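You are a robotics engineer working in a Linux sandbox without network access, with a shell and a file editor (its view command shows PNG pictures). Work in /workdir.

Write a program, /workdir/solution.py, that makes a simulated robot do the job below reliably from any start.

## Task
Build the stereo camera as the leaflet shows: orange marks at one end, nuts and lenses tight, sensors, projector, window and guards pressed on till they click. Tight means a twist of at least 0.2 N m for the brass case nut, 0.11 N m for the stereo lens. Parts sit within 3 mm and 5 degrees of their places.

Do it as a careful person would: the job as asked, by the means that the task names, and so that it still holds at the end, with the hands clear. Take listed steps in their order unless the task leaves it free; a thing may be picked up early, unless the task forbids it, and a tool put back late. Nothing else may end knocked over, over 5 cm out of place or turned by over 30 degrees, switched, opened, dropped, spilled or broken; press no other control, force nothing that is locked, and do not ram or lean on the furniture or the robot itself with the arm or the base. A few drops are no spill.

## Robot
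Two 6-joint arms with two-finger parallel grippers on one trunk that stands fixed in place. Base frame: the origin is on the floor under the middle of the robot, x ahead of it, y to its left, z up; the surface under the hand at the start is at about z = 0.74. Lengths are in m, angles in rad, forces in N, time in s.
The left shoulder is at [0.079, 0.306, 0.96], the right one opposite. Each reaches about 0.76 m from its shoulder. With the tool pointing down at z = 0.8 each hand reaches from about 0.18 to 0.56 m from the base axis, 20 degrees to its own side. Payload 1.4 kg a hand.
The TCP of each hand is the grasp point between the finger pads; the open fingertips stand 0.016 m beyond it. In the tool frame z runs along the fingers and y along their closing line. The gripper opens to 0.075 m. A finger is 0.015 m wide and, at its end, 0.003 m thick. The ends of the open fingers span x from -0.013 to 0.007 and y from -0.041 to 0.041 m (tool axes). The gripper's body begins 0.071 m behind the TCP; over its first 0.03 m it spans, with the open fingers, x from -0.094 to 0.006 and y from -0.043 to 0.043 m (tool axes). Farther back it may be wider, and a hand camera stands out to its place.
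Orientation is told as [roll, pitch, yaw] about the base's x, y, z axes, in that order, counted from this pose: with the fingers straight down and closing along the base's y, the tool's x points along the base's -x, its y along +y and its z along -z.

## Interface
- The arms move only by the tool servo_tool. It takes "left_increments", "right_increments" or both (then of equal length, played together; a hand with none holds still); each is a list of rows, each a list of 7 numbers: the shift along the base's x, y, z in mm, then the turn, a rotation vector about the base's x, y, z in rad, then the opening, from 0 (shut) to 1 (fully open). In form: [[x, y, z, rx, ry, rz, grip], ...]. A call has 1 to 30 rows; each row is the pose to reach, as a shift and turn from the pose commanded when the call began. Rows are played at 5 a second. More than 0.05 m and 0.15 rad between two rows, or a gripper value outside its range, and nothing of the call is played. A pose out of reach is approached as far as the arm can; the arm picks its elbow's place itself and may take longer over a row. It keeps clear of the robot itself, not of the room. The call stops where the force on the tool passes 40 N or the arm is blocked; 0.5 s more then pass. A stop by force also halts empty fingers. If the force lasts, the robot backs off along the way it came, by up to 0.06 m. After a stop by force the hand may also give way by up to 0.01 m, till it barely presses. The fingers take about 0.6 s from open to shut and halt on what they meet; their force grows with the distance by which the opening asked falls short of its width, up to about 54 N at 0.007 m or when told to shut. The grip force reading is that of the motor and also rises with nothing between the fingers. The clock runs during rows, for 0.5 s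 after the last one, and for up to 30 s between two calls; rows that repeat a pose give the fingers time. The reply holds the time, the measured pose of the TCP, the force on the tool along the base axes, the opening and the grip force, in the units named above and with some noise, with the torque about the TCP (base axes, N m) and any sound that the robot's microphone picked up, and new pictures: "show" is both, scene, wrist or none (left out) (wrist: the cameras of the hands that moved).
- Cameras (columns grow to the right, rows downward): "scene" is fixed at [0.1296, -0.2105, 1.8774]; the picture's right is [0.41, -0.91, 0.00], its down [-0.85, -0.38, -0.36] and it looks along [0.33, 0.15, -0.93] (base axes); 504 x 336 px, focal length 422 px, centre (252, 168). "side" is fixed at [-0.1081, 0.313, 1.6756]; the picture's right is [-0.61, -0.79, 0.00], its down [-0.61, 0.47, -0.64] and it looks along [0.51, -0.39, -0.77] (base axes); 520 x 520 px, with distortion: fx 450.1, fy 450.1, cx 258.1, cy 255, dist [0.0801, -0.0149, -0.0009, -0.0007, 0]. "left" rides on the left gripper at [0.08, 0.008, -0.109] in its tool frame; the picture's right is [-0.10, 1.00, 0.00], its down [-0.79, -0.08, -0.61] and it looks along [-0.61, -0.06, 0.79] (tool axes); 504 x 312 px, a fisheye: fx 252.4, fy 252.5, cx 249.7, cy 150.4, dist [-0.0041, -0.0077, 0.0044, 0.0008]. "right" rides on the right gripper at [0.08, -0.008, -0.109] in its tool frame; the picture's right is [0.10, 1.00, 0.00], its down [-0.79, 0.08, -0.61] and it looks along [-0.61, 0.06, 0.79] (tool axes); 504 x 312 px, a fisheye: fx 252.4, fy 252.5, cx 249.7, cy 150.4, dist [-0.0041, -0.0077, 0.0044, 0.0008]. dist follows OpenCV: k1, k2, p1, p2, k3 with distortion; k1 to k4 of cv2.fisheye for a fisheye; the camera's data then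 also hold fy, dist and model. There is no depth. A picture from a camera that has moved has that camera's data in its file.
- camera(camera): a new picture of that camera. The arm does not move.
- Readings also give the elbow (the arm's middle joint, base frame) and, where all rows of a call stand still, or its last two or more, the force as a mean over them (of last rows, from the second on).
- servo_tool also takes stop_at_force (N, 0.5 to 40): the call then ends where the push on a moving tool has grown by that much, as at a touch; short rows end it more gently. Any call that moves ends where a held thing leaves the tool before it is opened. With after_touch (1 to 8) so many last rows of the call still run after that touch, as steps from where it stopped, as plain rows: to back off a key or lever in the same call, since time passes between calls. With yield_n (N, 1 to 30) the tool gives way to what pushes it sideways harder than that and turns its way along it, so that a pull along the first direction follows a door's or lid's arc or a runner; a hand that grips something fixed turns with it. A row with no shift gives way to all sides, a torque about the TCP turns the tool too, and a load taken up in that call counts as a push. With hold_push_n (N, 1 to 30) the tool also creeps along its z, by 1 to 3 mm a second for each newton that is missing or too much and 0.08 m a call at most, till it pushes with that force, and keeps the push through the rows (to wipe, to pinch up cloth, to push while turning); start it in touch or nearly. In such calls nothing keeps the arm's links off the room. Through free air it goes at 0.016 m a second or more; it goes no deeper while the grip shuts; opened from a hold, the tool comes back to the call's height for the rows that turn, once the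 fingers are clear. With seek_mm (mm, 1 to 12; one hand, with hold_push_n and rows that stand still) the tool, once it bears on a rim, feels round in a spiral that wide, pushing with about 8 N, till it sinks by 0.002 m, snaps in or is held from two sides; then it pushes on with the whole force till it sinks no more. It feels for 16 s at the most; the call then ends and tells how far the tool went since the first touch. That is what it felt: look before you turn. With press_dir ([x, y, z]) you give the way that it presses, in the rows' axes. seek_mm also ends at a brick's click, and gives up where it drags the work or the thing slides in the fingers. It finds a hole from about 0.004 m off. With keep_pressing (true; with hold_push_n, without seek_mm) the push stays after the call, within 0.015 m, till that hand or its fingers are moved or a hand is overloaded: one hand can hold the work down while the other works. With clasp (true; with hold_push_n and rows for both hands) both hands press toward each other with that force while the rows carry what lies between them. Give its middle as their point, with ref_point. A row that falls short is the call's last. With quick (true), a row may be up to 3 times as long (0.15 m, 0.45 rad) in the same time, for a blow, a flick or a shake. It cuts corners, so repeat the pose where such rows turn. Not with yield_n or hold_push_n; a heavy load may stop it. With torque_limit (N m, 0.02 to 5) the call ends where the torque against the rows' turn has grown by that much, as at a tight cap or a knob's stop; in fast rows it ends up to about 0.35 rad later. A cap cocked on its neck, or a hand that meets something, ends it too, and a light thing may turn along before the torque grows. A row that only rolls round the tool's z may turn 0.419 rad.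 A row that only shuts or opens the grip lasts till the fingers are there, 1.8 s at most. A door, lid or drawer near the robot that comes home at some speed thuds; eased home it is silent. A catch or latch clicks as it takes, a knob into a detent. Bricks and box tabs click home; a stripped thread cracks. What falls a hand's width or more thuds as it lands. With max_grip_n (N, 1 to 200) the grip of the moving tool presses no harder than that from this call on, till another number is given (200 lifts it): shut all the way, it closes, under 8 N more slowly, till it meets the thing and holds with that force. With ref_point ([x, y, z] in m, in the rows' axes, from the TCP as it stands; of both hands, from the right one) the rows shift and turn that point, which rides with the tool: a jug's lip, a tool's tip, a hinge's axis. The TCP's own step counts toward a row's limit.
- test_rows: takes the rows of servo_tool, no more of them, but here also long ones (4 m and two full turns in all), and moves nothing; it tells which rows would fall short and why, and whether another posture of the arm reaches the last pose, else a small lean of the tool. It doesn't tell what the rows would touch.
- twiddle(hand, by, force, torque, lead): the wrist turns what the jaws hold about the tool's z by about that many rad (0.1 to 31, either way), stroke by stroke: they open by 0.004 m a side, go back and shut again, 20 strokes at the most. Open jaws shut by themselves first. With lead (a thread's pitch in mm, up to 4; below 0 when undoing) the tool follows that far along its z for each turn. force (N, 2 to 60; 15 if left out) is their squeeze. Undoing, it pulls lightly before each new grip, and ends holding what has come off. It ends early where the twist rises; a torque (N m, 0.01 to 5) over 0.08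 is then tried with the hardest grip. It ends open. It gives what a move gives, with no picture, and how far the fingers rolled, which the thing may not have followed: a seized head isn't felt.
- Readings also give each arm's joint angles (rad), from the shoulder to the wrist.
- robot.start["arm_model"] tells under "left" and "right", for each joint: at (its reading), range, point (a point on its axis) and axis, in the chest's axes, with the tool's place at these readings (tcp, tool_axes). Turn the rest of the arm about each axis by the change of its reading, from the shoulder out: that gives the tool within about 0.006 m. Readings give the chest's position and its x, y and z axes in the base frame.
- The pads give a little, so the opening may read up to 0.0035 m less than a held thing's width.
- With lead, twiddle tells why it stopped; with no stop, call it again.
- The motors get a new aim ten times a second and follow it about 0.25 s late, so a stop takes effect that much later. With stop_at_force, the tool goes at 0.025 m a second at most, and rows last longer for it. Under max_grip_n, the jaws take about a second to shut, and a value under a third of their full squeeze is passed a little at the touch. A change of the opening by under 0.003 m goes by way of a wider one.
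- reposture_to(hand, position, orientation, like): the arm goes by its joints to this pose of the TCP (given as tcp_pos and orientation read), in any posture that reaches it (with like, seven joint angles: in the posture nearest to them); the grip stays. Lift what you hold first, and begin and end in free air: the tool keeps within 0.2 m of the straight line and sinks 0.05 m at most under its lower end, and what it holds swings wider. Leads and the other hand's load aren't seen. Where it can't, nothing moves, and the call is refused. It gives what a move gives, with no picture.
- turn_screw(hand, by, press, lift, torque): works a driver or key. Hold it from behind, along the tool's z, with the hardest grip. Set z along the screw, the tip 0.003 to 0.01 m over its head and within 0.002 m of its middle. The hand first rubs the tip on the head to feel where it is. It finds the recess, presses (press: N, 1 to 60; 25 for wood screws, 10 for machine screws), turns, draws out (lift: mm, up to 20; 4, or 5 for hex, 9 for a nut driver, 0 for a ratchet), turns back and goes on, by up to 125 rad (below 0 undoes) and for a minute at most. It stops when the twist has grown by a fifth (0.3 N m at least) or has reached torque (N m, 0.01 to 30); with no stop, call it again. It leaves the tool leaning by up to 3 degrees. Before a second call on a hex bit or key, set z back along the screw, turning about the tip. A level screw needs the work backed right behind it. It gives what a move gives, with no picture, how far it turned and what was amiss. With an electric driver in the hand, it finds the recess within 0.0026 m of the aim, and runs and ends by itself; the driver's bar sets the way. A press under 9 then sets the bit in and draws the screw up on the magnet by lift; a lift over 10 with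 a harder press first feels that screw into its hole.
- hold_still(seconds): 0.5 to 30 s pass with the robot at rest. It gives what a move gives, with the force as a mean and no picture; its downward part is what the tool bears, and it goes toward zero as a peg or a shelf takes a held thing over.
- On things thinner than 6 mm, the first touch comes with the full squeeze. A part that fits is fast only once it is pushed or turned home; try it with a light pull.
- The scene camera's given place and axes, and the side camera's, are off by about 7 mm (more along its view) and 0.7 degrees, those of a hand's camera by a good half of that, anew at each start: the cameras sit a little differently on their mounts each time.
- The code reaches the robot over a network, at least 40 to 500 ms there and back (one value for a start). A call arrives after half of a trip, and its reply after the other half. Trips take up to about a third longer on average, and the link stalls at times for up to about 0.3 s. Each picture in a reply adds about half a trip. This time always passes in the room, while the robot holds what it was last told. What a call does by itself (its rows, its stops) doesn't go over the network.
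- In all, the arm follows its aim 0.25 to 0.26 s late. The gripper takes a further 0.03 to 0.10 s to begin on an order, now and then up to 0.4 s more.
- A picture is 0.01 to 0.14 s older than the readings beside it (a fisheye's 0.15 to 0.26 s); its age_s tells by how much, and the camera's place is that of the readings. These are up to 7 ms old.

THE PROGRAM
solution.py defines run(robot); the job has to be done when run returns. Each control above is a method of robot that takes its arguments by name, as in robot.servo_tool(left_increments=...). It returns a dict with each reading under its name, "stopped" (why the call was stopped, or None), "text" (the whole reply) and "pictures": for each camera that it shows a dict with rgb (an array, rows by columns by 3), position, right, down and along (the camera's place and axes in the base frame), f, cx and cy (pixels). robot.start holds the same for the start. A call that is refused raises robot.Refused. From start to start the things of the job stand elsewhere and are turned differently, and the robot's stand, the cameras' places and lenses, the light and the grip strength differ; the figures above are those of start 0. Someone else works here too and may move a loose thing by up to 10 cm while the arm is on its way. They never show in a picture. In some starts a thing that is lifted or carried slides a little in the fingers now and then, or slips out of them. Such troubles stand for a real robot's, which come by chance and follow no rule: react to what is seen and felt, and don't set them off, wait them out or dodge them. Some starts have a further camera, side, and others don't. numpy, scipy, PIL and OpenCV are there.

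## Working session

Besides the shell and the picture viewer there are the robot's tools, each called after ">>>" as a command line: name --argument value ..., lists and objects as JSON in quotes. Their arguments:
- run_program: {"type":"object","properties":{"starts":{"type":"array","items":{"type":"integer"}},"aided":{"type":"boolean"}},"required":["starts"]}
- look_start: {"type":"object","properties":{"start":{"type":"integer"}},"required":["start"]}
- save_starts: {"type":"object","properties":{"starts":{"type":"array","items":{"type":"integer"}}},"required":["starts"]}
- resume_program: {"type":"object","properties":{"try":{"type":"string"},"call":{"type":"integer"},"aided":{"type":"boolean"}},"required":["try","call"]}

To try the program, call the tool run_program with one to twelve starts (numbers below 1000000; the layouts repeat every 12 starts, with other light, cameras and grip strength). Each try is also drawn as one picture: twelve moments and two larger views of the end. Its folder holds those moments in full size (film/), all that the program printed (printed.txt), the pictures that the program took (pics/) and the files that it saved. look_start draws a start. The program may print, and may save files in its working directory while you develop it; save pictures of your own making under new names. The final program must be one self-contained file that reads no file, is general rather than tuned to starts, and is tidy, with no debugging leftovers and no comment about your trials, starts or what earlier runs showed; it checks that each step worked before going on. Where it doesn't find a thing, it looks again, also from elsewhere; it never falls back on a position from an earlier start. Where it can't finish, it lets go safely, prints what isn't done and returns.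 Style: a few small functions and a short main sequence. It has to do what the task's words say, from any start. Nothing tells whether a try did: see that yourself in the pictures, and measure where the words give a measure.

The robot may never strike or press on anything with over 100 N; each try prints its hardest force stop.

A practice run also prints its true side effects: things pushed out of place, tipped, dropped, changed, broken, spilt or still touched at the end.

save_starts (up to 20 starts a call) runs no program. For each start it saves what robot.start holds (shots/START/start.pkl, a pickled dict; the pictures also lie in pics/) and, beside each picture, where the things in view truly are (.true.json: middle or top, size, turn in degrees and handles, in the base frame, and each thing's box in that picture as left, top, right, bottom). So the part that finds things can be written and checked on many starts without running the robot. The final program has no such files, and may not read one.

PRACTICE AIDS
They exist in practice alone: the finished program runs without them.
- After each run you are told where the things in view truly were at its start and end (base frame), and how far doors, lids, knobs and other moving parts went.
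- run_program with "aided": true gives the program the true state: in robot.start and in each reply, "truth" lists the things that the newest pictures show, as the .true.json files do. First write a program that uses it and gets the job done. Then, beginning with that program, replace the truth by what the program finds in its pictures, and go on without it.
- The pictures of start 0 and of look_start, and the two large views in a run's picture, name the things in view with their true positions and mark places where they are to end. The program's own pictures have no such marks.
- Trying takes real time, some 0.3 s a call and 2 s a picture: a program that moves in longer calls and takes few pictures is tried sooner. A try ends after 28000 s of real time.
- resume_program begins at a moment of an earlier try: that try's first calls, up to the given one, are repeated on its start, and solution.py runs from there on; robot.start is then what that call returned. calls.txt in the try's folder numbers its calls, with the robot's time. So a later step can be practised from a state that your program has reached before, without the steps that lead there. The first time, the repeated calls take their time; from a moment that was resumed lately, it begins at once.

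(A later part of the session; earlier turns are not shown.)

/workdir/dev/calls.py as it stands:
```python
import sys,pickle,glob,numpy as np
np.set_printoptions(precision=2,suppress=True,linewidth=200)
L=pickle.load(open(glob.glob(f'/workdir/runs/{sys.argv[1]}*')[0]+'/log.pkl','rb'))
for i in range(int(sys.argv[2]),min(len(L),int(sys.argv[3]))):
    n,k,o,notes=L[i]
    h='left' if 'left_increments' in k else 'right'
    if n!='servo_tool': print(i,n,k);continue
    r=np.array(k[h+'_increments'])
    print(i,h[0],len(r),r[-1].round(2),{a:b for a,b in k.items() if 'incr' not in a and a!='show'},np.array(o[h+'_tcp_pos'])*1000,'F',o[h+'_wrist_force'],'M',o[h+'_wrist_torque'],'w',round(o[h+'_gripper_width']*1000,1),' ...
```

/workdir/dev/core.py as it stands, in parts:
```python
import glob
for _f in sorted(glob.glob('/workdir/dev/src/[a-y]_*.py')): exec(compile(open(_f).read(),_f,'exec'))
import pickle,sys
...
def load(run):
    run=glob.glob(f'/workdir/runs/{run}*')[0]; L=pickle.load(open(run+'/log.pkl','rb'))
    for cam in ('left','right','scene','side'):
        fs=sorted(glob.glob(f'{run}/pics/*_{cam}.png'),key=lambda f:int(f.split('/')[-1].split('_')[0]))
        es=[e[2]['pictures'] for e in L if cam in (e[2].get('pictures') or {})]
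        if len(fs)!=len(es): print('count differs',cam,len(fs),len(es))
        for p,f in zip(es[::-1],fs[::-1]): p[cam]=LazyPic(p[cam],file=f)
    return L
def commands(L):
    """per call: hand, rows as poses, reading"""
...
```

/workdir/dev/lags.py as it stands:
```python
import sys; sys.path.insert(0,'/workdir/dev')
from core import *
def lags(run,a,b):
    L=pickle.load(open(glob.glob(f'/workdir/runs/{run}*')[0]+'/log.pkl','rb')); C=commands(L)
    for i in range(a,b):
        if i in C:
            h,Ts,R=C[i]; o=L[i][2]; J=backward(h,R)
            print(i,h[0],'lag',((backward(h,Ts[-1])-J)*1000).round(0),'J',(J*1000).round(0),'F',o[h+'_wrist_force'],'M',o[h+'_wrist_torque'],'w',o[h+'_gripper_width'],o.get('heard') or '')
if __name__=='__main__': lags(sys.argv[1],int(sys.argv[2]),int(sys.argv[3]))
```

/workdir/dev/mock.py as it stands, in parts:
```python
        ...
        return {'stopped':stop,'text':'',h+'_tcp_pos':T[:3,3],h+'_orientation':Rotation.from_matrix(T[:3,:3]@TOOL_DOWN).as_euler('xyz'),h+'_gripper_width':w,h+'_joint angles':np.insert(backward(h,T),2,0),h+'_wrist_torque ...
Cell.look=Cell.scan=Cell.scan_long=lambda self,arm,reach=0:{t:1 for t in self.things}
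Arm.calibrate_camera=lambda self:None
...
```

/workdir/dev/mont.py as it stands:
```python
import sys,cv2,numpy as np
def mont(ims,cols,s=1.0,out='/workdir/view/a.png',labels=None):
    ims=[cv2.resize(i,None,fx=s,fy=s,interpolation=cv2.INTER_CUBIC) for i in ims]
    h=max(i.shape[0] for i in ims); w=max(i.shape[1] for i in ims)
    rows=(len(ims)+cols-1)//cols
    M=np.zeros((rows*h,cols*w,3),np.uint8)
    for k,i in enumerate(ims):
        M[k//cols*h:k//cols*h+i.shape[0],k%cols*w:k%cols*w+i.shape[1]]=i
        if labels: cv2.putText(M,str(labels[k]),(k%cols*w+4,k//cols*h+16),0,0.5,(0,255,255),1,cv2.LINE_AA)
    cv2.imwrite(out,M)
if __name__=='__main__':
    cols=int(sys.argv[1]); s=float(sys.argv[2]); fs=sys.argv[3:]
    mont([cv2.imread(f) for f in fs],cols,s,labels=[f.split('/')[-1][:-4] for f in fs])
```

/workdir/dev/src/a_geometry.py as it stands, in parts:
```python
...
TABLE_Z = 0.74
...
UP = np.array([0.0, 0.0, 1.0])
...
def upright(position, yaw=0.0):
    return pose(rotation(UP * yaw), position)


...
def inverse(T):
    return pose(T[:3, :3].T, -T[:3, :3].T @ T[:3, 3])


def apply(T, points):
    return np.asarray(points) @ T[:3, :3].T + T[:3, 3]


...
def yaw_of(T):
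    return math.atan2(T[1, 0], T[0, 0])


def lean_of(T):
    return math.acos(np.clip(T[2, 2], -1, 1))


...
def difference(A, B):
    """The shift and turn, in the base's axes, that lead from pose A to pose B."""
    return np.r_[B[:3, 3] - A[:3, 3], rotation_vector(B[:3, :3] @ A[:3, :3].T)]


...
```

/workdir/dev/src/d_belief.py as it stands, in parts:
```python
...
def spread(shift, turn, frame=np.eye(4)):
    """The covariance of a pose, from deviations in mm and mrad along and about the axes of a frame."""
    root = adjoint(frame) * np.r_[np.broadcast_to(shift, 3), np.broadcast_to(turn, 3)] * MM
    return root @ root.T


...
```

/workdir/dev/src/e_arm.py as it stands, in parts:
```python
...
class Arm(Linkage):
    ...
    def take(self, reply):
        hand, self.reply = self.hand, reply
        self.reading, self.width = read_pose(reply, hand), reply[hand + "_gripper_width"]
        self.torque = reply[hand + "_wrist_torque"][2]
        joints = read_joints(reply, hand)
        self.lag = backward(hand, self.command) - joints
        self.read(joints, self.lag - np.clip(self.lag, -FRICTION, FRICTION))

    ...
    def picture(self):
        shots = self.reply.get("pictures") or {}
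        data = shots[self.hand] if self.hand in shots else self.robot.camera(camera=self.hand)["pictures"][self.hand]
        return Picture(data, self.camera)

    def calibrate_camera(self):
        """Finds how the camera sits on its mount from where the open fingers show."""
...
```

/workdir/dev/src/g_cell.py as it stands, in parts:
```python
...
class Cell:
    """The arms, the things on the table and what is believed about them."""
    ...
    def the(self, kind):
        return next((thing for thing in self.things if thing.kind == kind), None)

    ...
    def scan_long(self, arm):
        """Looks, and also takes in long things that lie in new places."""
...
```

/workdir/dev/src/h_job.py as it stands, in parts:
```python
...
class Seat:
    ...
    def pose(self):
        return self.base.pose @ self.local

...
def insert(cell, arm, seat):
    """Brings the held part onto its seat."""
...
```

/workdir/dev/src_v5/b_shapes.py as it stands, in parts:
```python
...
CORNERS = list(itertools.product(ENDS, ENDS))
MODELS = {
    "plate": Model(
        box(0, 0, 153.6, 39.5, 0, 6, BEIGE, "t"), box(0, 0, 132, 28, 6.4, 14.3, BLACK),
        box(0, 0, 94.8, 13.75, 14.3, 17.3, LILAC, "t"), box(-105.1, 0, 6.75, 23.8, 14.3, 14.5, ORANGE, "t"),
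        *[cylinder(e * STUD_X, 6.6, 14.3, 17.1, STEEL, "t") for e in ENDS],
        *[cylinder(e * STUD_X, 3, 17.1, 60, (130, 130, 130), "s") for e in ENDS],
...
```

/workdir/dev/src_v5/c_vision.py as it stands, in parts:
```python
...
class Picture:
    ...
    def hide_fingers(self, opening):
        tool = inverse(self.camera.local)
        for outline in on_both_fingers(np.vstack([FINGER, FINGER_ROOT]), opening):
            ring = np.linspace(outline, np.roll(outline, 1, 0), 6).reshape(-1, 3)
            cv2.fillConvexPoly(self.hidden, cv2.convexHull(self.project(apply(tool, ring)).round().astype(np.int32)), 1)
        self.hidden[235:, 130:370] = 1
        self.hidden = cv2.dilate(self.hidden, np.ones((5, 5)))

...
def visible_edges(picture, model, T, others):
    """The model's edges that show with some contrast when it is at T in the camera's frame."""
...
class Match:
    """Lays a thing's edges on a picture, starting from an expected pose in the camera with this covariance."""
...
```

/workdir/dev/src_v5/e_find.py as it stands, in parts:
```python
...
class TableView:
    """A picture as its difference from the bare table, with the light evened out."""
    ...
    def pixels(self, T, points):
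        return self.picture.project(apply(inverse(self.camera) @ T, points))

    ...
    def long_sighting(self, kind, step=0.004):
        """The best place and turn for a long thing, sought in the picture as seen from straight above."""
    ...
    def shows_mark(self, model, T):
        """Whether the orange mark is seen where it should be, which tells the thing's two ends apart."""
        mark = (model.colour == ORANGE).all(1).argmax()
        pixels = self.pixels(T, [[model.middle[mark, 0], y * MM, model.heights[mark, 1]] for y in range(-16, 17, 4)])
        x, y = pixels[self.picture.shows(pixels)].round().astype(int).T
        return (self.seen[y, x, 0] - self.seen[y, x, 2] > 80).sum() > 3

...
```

View /workdir/view/a.png

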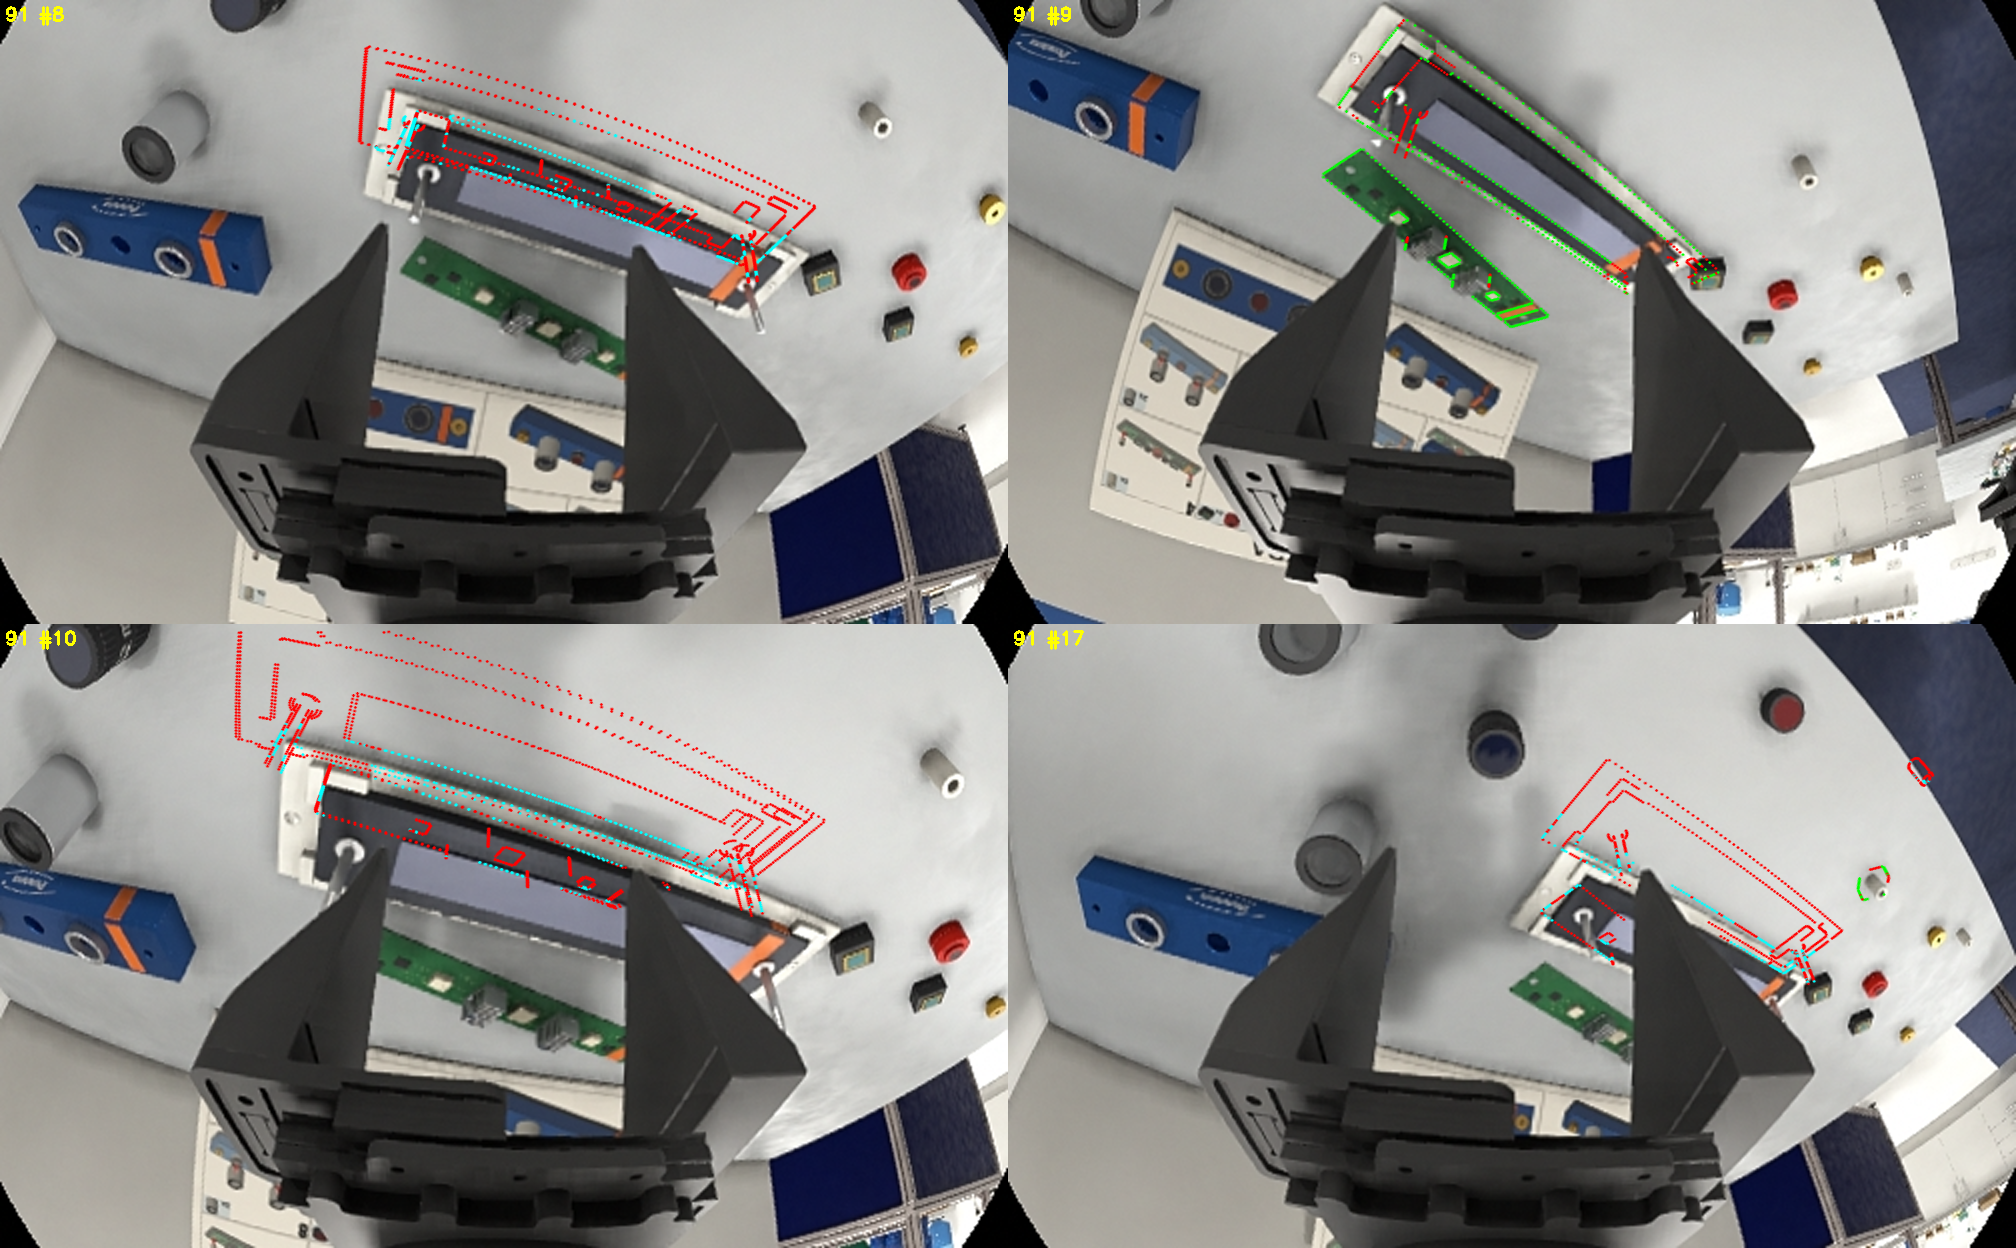

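```bash
cd /workdir; cat > dev/replay.py <<'EOF'
# replays the opening looks of a run with the present vision code
import sys; sys.path.insert(0,'/workdir/dev')
from core import *
import io
class Fake:
    def __init__(s,L): s.start=L[0][2]; s.L=L; s.i=0
    def camera(s,camera):
        for e in s.L[s.i+1:]:
            if camera in (e[2].get('pictures') or {}): return e[2]
def replay(run,upto,skip=(),hook=None):
    with contextlib.redirect_stdout(io.StringIO()): L=load(run)
    C=commands(L); R=Fake(L); cell=Cell(R)
    for arm in cell.arms: arm.calibrate_camera()
    for i in range(1,upto):
        if i not in C: continue
        R.i=i; h,Ts,_=C[i]; arm=cell.arms[h=='right']; arm.command=Ts[-1]; arm.take(L[i][2])
        if L[i][3].get('where')=='scan_long' and i not in skip:
            if hook: hook(i,cell,arm)
            f=cell.scan_long(arm); yield i,cell,arm,f
if __name__=='__main__':
    for run in sys.argv[2:]:
        print(run,end=' ')
        for i,cell,arm,f in replay(run,int(sys.argv[1])): print(f'{i}{arm.hand[0]}:'+'/'.join(f'{(v or 0)*100:.0f}' for t,v in f.items() if v is not None),end=' ')
        print('|',*[np.degrees(np.linalg.norm(difference(a.reading,a.pose)[3:])).round(1) for a in cell.arms],flush=True)
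EOF
cat > /tmp/d1.py <<'EOF'
import sys; sys.path.insert(0,'/workdir/dev')
from replay import *
def hook(i,cell,arm):
    if arm.hand!='right': return
    pic=arm.picture(); pic.hide_fingers(arm.width); v=TableView(pic)
    for kind in ('plate','board','shell'):
        s=v.long_sighting(kind); model=MODELS[kind]
        m=Match(pic, lambda at: visible_edges(pic, model, at, []), inverse(v.camera) @ s.pose, spread([6, 6, 10], 40))
        m2=Match(pic, lambda at: visible_edges(pic, model, at, []), inverse(v.camera) @ s.pose, spread([10, 10, 20], 90))
        print(i,kind,round(s.quality,2),s.pose[:3,3],round(math.degrees(yaw_of(s.pose))),'match',round(m.score,2),m.count,v.shows_mark(model,v.camera@m.T),'wide',round(m2.score,2),m2.count,(v.camera@m2.T)[:3,3],np.degrees(lean_of(v.camera@m2.T)).round(1))
    arm.errors*=1
import core
old=Cell.scan_long
Cell.scan_long=lambda s,a: old(s,a) if a.hand=='left' else {}
for i,cell,arm,f in replay('025_start91',11,hook=hook): pass
print(cell.the('plate').position)
EOF
python /tmp/d1.py; OMP_NUM_THREADS=1 python dev/replay.py 12 025_start84 025_start85 025_start86 025_start87
```

```text
8 plate 0.38 [0.65 0.15 0.74] -96 match 0.31 182 True wide 0.28 168 [0.66 0.13 0.76] 1.5
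8 board 0.62 [0.68 0.17 0.74] -102 match 0.43 118 True wide 0.44 117 [0.68 0.18 0.74] 15.9
8 shell 0.44 [0.63 0.07 0.74] -96 match 0.31 165 False wide 0.33 184 [0.64 0.07 0.73] 7.4
9 plate 0.35 [0.5  0.01 0.74] -90 match 0.68 313 False wide 0.56 268 [0.5  0.01 0.73] 6.4
9 board 0.66 [0.6  0.01 0.74] -108 match 0.83 226 True wide 0.93 256 [0.64 0.02 0.69] 4.4
9 shell 0.47 [ 0.58 -0.26  0.74] -84 match 0.16 58 False wide 0.33 97 [ 0.56 -0.3   0.77] 6.5
10 plate 0.25 [0.56 0.04 0.74] -90 match 0.98 496 True wide 0.98 497 [0.59 0.05 0.76] 5.9
10 board 0.49 [0.59 0.04 0.74] -90 match 0.4 96 True wide 0.49 115 [0.59 0.06 0.75] 11.6
10 shell 0.12 [0.55 0.04 0.74] -84 match 0.26 130 False wide 0.23 116 [0.56 0.06 0.76] 6.1
[0.57 0.03 0.74]
025_start84 3l:93 4l:96 5l:99 6l:99 8r:92/98/100 10l:95/97/92 11l:96/90/93 | 4.6 2.0
025_start85 3l:97/93 4l:97/95 5l:96/97 6l:96/96 8r:97/90 9r:93/98 10r:97/91 | 3.6 5.7
025_start86 3l:91 4l:90 5l:95 6l:97 8r:95 9r:92 10r:95/98/99 | 4.2 2.8
025_start87 3l:95 4l:97/98 5l:96/100 6l:97/95 8r:97/94 9r:95/100 10r:98/92 | 4.4 2.1
```

```bash
cd /workdir; cat > /tmp/d2.py <<'EOF'
import sys; sys.path.insert(0,'/workdir/dev')
from replay import *
ims=[]
def hook(i,cell,arm):
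    if arm.hand!='right': return
    pic=arm.picture(); pic.hide_fingers(arm.width); v=TableView(pic)
    grid=np.stack(np.meshgrid(np.arange(0.3,0.9,.001),np.arange(-0.3,0.35,.001),indexing='ij'),-1)
    px=v.pixels(upright(UP*(TABLE_Z+.0143)),np.dstack([grid,np.zeros(grid.shape[:2])])).astype(np.float32)
    im=cv2.remap(((v.seen+165)*(0.5+0.5*(v.near&v.valid))[...,None]).clip(0,255).astype(np.uint8),px,None,cv2.INTER_LINEAR)[...,::-1].copy()
    p=cell.the('plate'); c=apply(p.pose,np.c_[np.array(CORNERS)[[0,1,3,2]]*[.132,.028],np.zeros(4)])
    cv2.polylines(im,[((c[:,[1,0]]-[-0.3,0.3])*1000).astype(np.int32)],True,(0,0,255),1); ims.append(im); print(v.camera[:3,3])
old=Cell.scan_long
Cell.scan_long=lambda s,a: old(s,a) if a.hand=='left' else {}
for i,cell,arm,f in replay('025_start91',11,hook=hook): pass
cv2.imwrite('/workdir/view/a.png',np.hstack(ims))
EOF
python /tmp/d2.py
```

```text
[ 0.4  -0.06  1.02]
[ 0.37 -0.14  0.97]
[ 0.41 -0.05  0.91]
```

View /workdir/view/a.png

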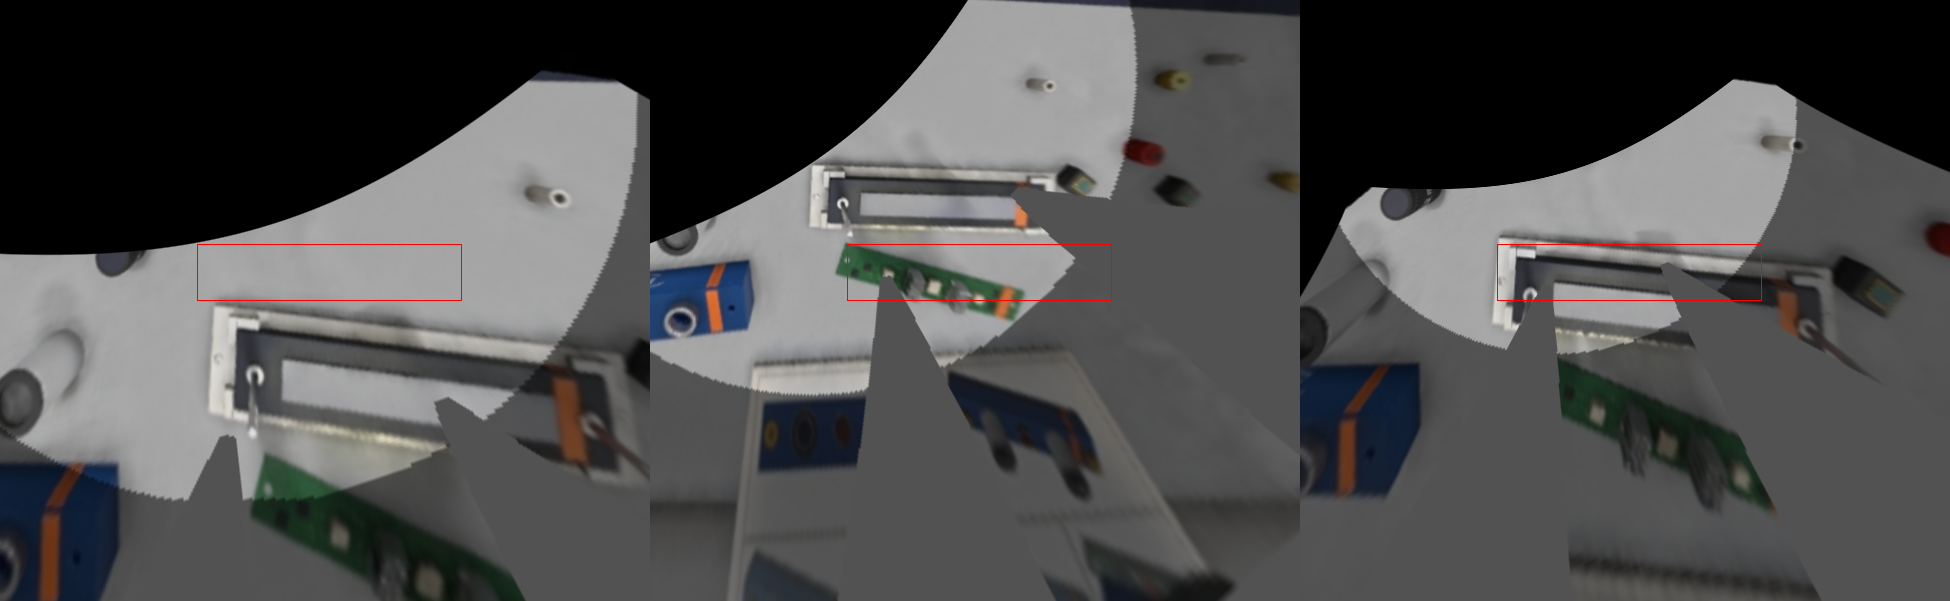

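```bash
cd /workdir; python dev/lags.py 025_start91 1 31 | cut -c1-150;  python dev/calls.py 025_start91 7 11 | cut -c1-200
```

```text
1 r lag [ 7. -2.  1. -1.  5.  8.] J [-543.  -44. 2096.  990. 1562.  -44.] F [0.1, -1.6, 0.1] M [0.01, -0.01, 0.01] w 0.075 
2 l lag [-0.  7. -3. -7. -5. -1.] J [-536.  -52. 2101.  997. 1572.  -35.] F [-4.8, -4.3, -1.9] M [0.0, -0.04, 0.06] w 0.075 
3 l lag [  3.  19. -23.  11.   1.  -4.] J [ 224.  718.  942. 1277. 1536. -165.] F [-3.6, 1.4, -1.7] M [0.0, -0.03, 0.02] w 0.075 
4 l lag [  5.  16. -17.   9.   9.   7.] J [ 435.  920.  664. 1284. 1610.  231.] F [-1.7, 1.8, -0.4] M [-0.03, 0.03, -0.01] w 0.075 
5 l lag [ -3. -11.  10.  -6.  -3.  -3.] J [ 407.  534. 1507.  788. 1498. -200.] F [1.7, -1.7, 1.0] M [0.0, 0.03, 0.01] w 0.075 
6 l lag [  4.  13. -18.  14.   6.   7.] J [ 466.  932.  946.  843. 1654.  230.] F [-2.9, 1.7, 0.1] M [0.01, -0.06, -0.06] w 0.075 
7 l lag [-5. -6. -1.  8. -2. -5.] J [-533.  -45. 2109.  950. 1555.  -52.] F [0.7, 0.2, 0.2] M [0.0, 0.02, -0.02] w 0.075 
8 r lag [ 3. 25. -4. 16.  1. -3.] J [ 545. 1021.  451. 1303. 1687.  331.] F [-10.9, -6.5, -2.8] M [0.03, -0.06, -0.05] w 0.075 
9 r lag [ -2. -31.  18.  -8.  -1.  -6.] J [ 530.  667. 1315.  881. 1551.  -62.] F [10.1, 6.2, 0.6] M [-0.07, 0.06, 0.0] w 0.075 
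10 r lag [  1.  14. -19.  15.   5.   1.] J [ 562. 1124.  693. 1032. 1669.  353.] F [-8.7, -6.2, -1.1] M [0.02, -0.06, 0.07] w 0.075 
11 r lag [-5.  1. -7.  9. -1. -2.] J [-535.  -12. 2171.  991. 1552.  -29.] F [1.1, -1.5, 0.7] M [-0.06, -0.01, -0.01] w 0.075 
12 l lag [ 3.  8. -8.  9. -6. -8.] J [ 210.  724.  936. 1249. 1533. -151.] F [-2.8, 1.6, -1.3] M [0.0, -0.04, 0.05] w 0.075 
13 l lag [ 1.  1.  3. -5. -5.  7.] J [ 215.  626. 1270. 1242. 1414. 1430.] F [-2.7, 0.7, 0.1] M [0.02, 0.02, -0.01] w 0.075 
14 l lag [-1. -8.  2.  1.  1. -8.] J [  -9.  431. 1431. 1262. 1550.   14.] F [2.4, -0.4, -0.2] M [0.03, 0.02, 0.02] w 0.075 
15 l lag [-0. -6.  1. -0.  3. -1.] J [ -115.   378.  1537.  1255.  1699. -1294.] F [2.2, -0.6, 1.1] M [-0.07, 0.02, 0.01] w 0.075 
16 l lag [ 1. -3.  7. -6.  5.  8.] J [-552.  -73. 2113.  980. 1564.  -39.] F [0.6, 0.2, 0.3] M [-0.02, -0.01, 0.0] w 0.075 
17 r lag [  4.  20. -30.  24.  -0.   2.] J [ 218.  740. 1033. 1257. 1503. -158.] F [-3.4, 0.1, -1.6] M [-0.01, -0.05, -0.03] w 0.075 
18 r lag [ 6.  4. -2.  3. -1.  5.] J [ 233.  679. 1321. 1286. 1360. 1387.] F [-3.3, -1.4, -1.1] M [0.0, -0.05, 0.05] w 0.075 
19 r lag [-5. -7.  2. -5.  1. -7.] J [  19.  438. 1561. 1301. 1560.  -11.] F [1.9, 1.4, 0.7] M [-0.01, 0.03, -0.01] w 0.075 
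20 r lag [ -4. -13.  10.  -8.   3.  -5.] J [  -91.   437.  1606.  1314.  1677. -1302.] F [2.9, -0.2, -0.3] M [0.01, 0.01, -0.05] w 0.075 
21 r lag [-5. -3. -1. -1.  3.  3.] J [-516.    3. 2207. 1016. 1553.  -36.] F [5.9, -3.3, 0.1] M [0.06, 0.01, 0.08] w 0.075 
22 l lag [-1. 10. -8.  2. -1. -5.] J [   3.  -16. 1994. 1290. 1550.   34.] F [-0.6, 0.3, -0.2] M [0.02, 0.0, -0.03] w 0.075 
23 l lag [ -2.   8. -11.   6.   2.   5.] J [ -95.  366. 1512. 1244. 1556.  731.] F [-2.2, -1.0, 0.0] M [-0.02, -0.02, -0.04] w 0.075 
24 l lag [ 6.  5. -3.  2.  4.  3.] J [ -43.  664. 1037. 1276. 1698.  777.] F [-3.9, 0.1, -1.1] M [-0.02, -0.05, -0.03] w 0.075 
25 l lag [-1. -7.  4. -4. -0. -1.] J [-232.  635.  979. 1263. 1733.  569.] F [0.6, 0.4, -1.3] M [-0.01, 0.02, 0.02] w 0.075 
26 l lag [ -7.  -2.   3.  -1.  -6. -10.] J [-543.  -76. 2124.  975. 1573.  -14.] F [1.6, 0.0, 0.6] M [0.01, 0.06, 0.01] w 0.075 
27 r lag [ 7.  5. -4.  5. -4.  6.] J [  29.   26. 2098. 1316. 1513.   -0.] F [-1.9, 0.3, -0.7] M [-0.01, -0.04, 0.0] w 0.075 
28 r lag [-4.  3. -8.  7.  2.  2.] J [ -59.  404. 1628. 1283. 1520.  707.] F [-1.5, 0.3, -2.0] M [0.03, -0.01, 0.03] w 0.075 
29 r lag [  1.  10. -11.   8.   2.   6.] J [ -15.  674. 1184. 1295. 1664.  763.] F [-3.4, -0.6, -0.1] M [0.06, -0.02, 0.03] w 0.075 
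30 r lag [ -5. -12.   2.  -3.   1. -10.] J [-202.  645. 1165. 1283. 1699.  572.] F [0.5, 0.8, -2.0] M [-0.01, -0.01, -0.06] w 0.075 
7 l 16 [-281.07  363.72   57.25   -0.03    0.3     0.69    1.  ] {} [266.4 421.4 916.8] F [0.7, 0.2, 0.2] M [0.0, 0.02, -0.02] w 75.0 g 0.1  
8 r 18 [252.39 389.88  10.    -0.04  -0.25   0.7    1.  ] {} [516.3 -29.2 942.2] F [-10.9, -6.5, -2.8] M [0.03, -0.06, -0.05] w 75.0 g 0.1  
9 r 10 [-60.   -40.   -40.    -0.02   0.05   0.4    1.  ] {} [452.8 -69.  881.2] F [10.1, 6.2, 0.6] M [-0.07, 0.06, 0.0] w 75.0 g 0.2  
10 r 10 [ 64.98  56.28 -62.46   0.     0.    -0.41   1.  ] {} [518.  -13.3 829.7] F [-8.7, -6.2, -1.1] M [0.02, -0.06, 0.07] w 75.0 g 0.1  
```

```bash
cd /workdir; ls; ls dev dev/src; wc -l dev/src/*.py; cp -r dev/src dev/src_v6
```

```text
dev
pics
runs
shots
solution.py
start0
view
dev:
ba.py
ba2.py
calls.py
core.py
dbg.py
e0.py
e1.py
e2.py
e3.py
e4.py
e5.py
e6.py
e7.py
e8.py
fit.py
inhand.pkl
k0.py
kin.py
lags.py
layout0.pkl
layout1.pkl
layout10.pkl
layout11.pkl
layout2.pkl
layout3.pkl
layout4.pkl
layout5.pkl
layout6.pkl
layout7.pkl
layout8.pkl
layout9.pkl
lg.sh
mk.sh
mock.py
models.py
mont.py
p1.py
replay.py
show.py
solution_018.py
src
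src_v1
src_v2
src_v3
src_v4
src_v5
sub.py
t1.py
t10.py
t11.py
t12.py
t13.py
t14.py
t15.py
t16.py
t2.py
t20.py
t21.py
t22.py
t23.py
t24.py
t25.py
t26.py
t27.py
t28.py
t29.py
t3.py
t30.py
t31.py
t32.py
t33.py
t34.py
t35.py
t36.py
t4.py
t40.py
t41.py
t42.py
t43.py
t44.py
t45.py
t46.py
t47.py
t48.py
t49.py
t5.py
t6.py
t7.py
t8.py
t9.py
x1.py
x2.py
x3.py
x4.py
x_ring.py
xlib.py
zoom.py

dev/src:
a_geometry.py
b_shapes.py
c_vision.py
d_belief.py
e_arm.py
e_find.py
f_plan.py
g_cell.py
h_job.py
  168 dev/src/a_geometry.py
  150 dev/src/b_shapes.py
  185 dev/src/c_vision.py
  232 dev/src/d_belief.py
  153 dev/src/e_arm.py
  129 dev/src/e_find.py
  180 dev/src/f_plan.py
  210 dev/src/g_cell.py
  404 dev/src/h_job.py
 1811 total
```

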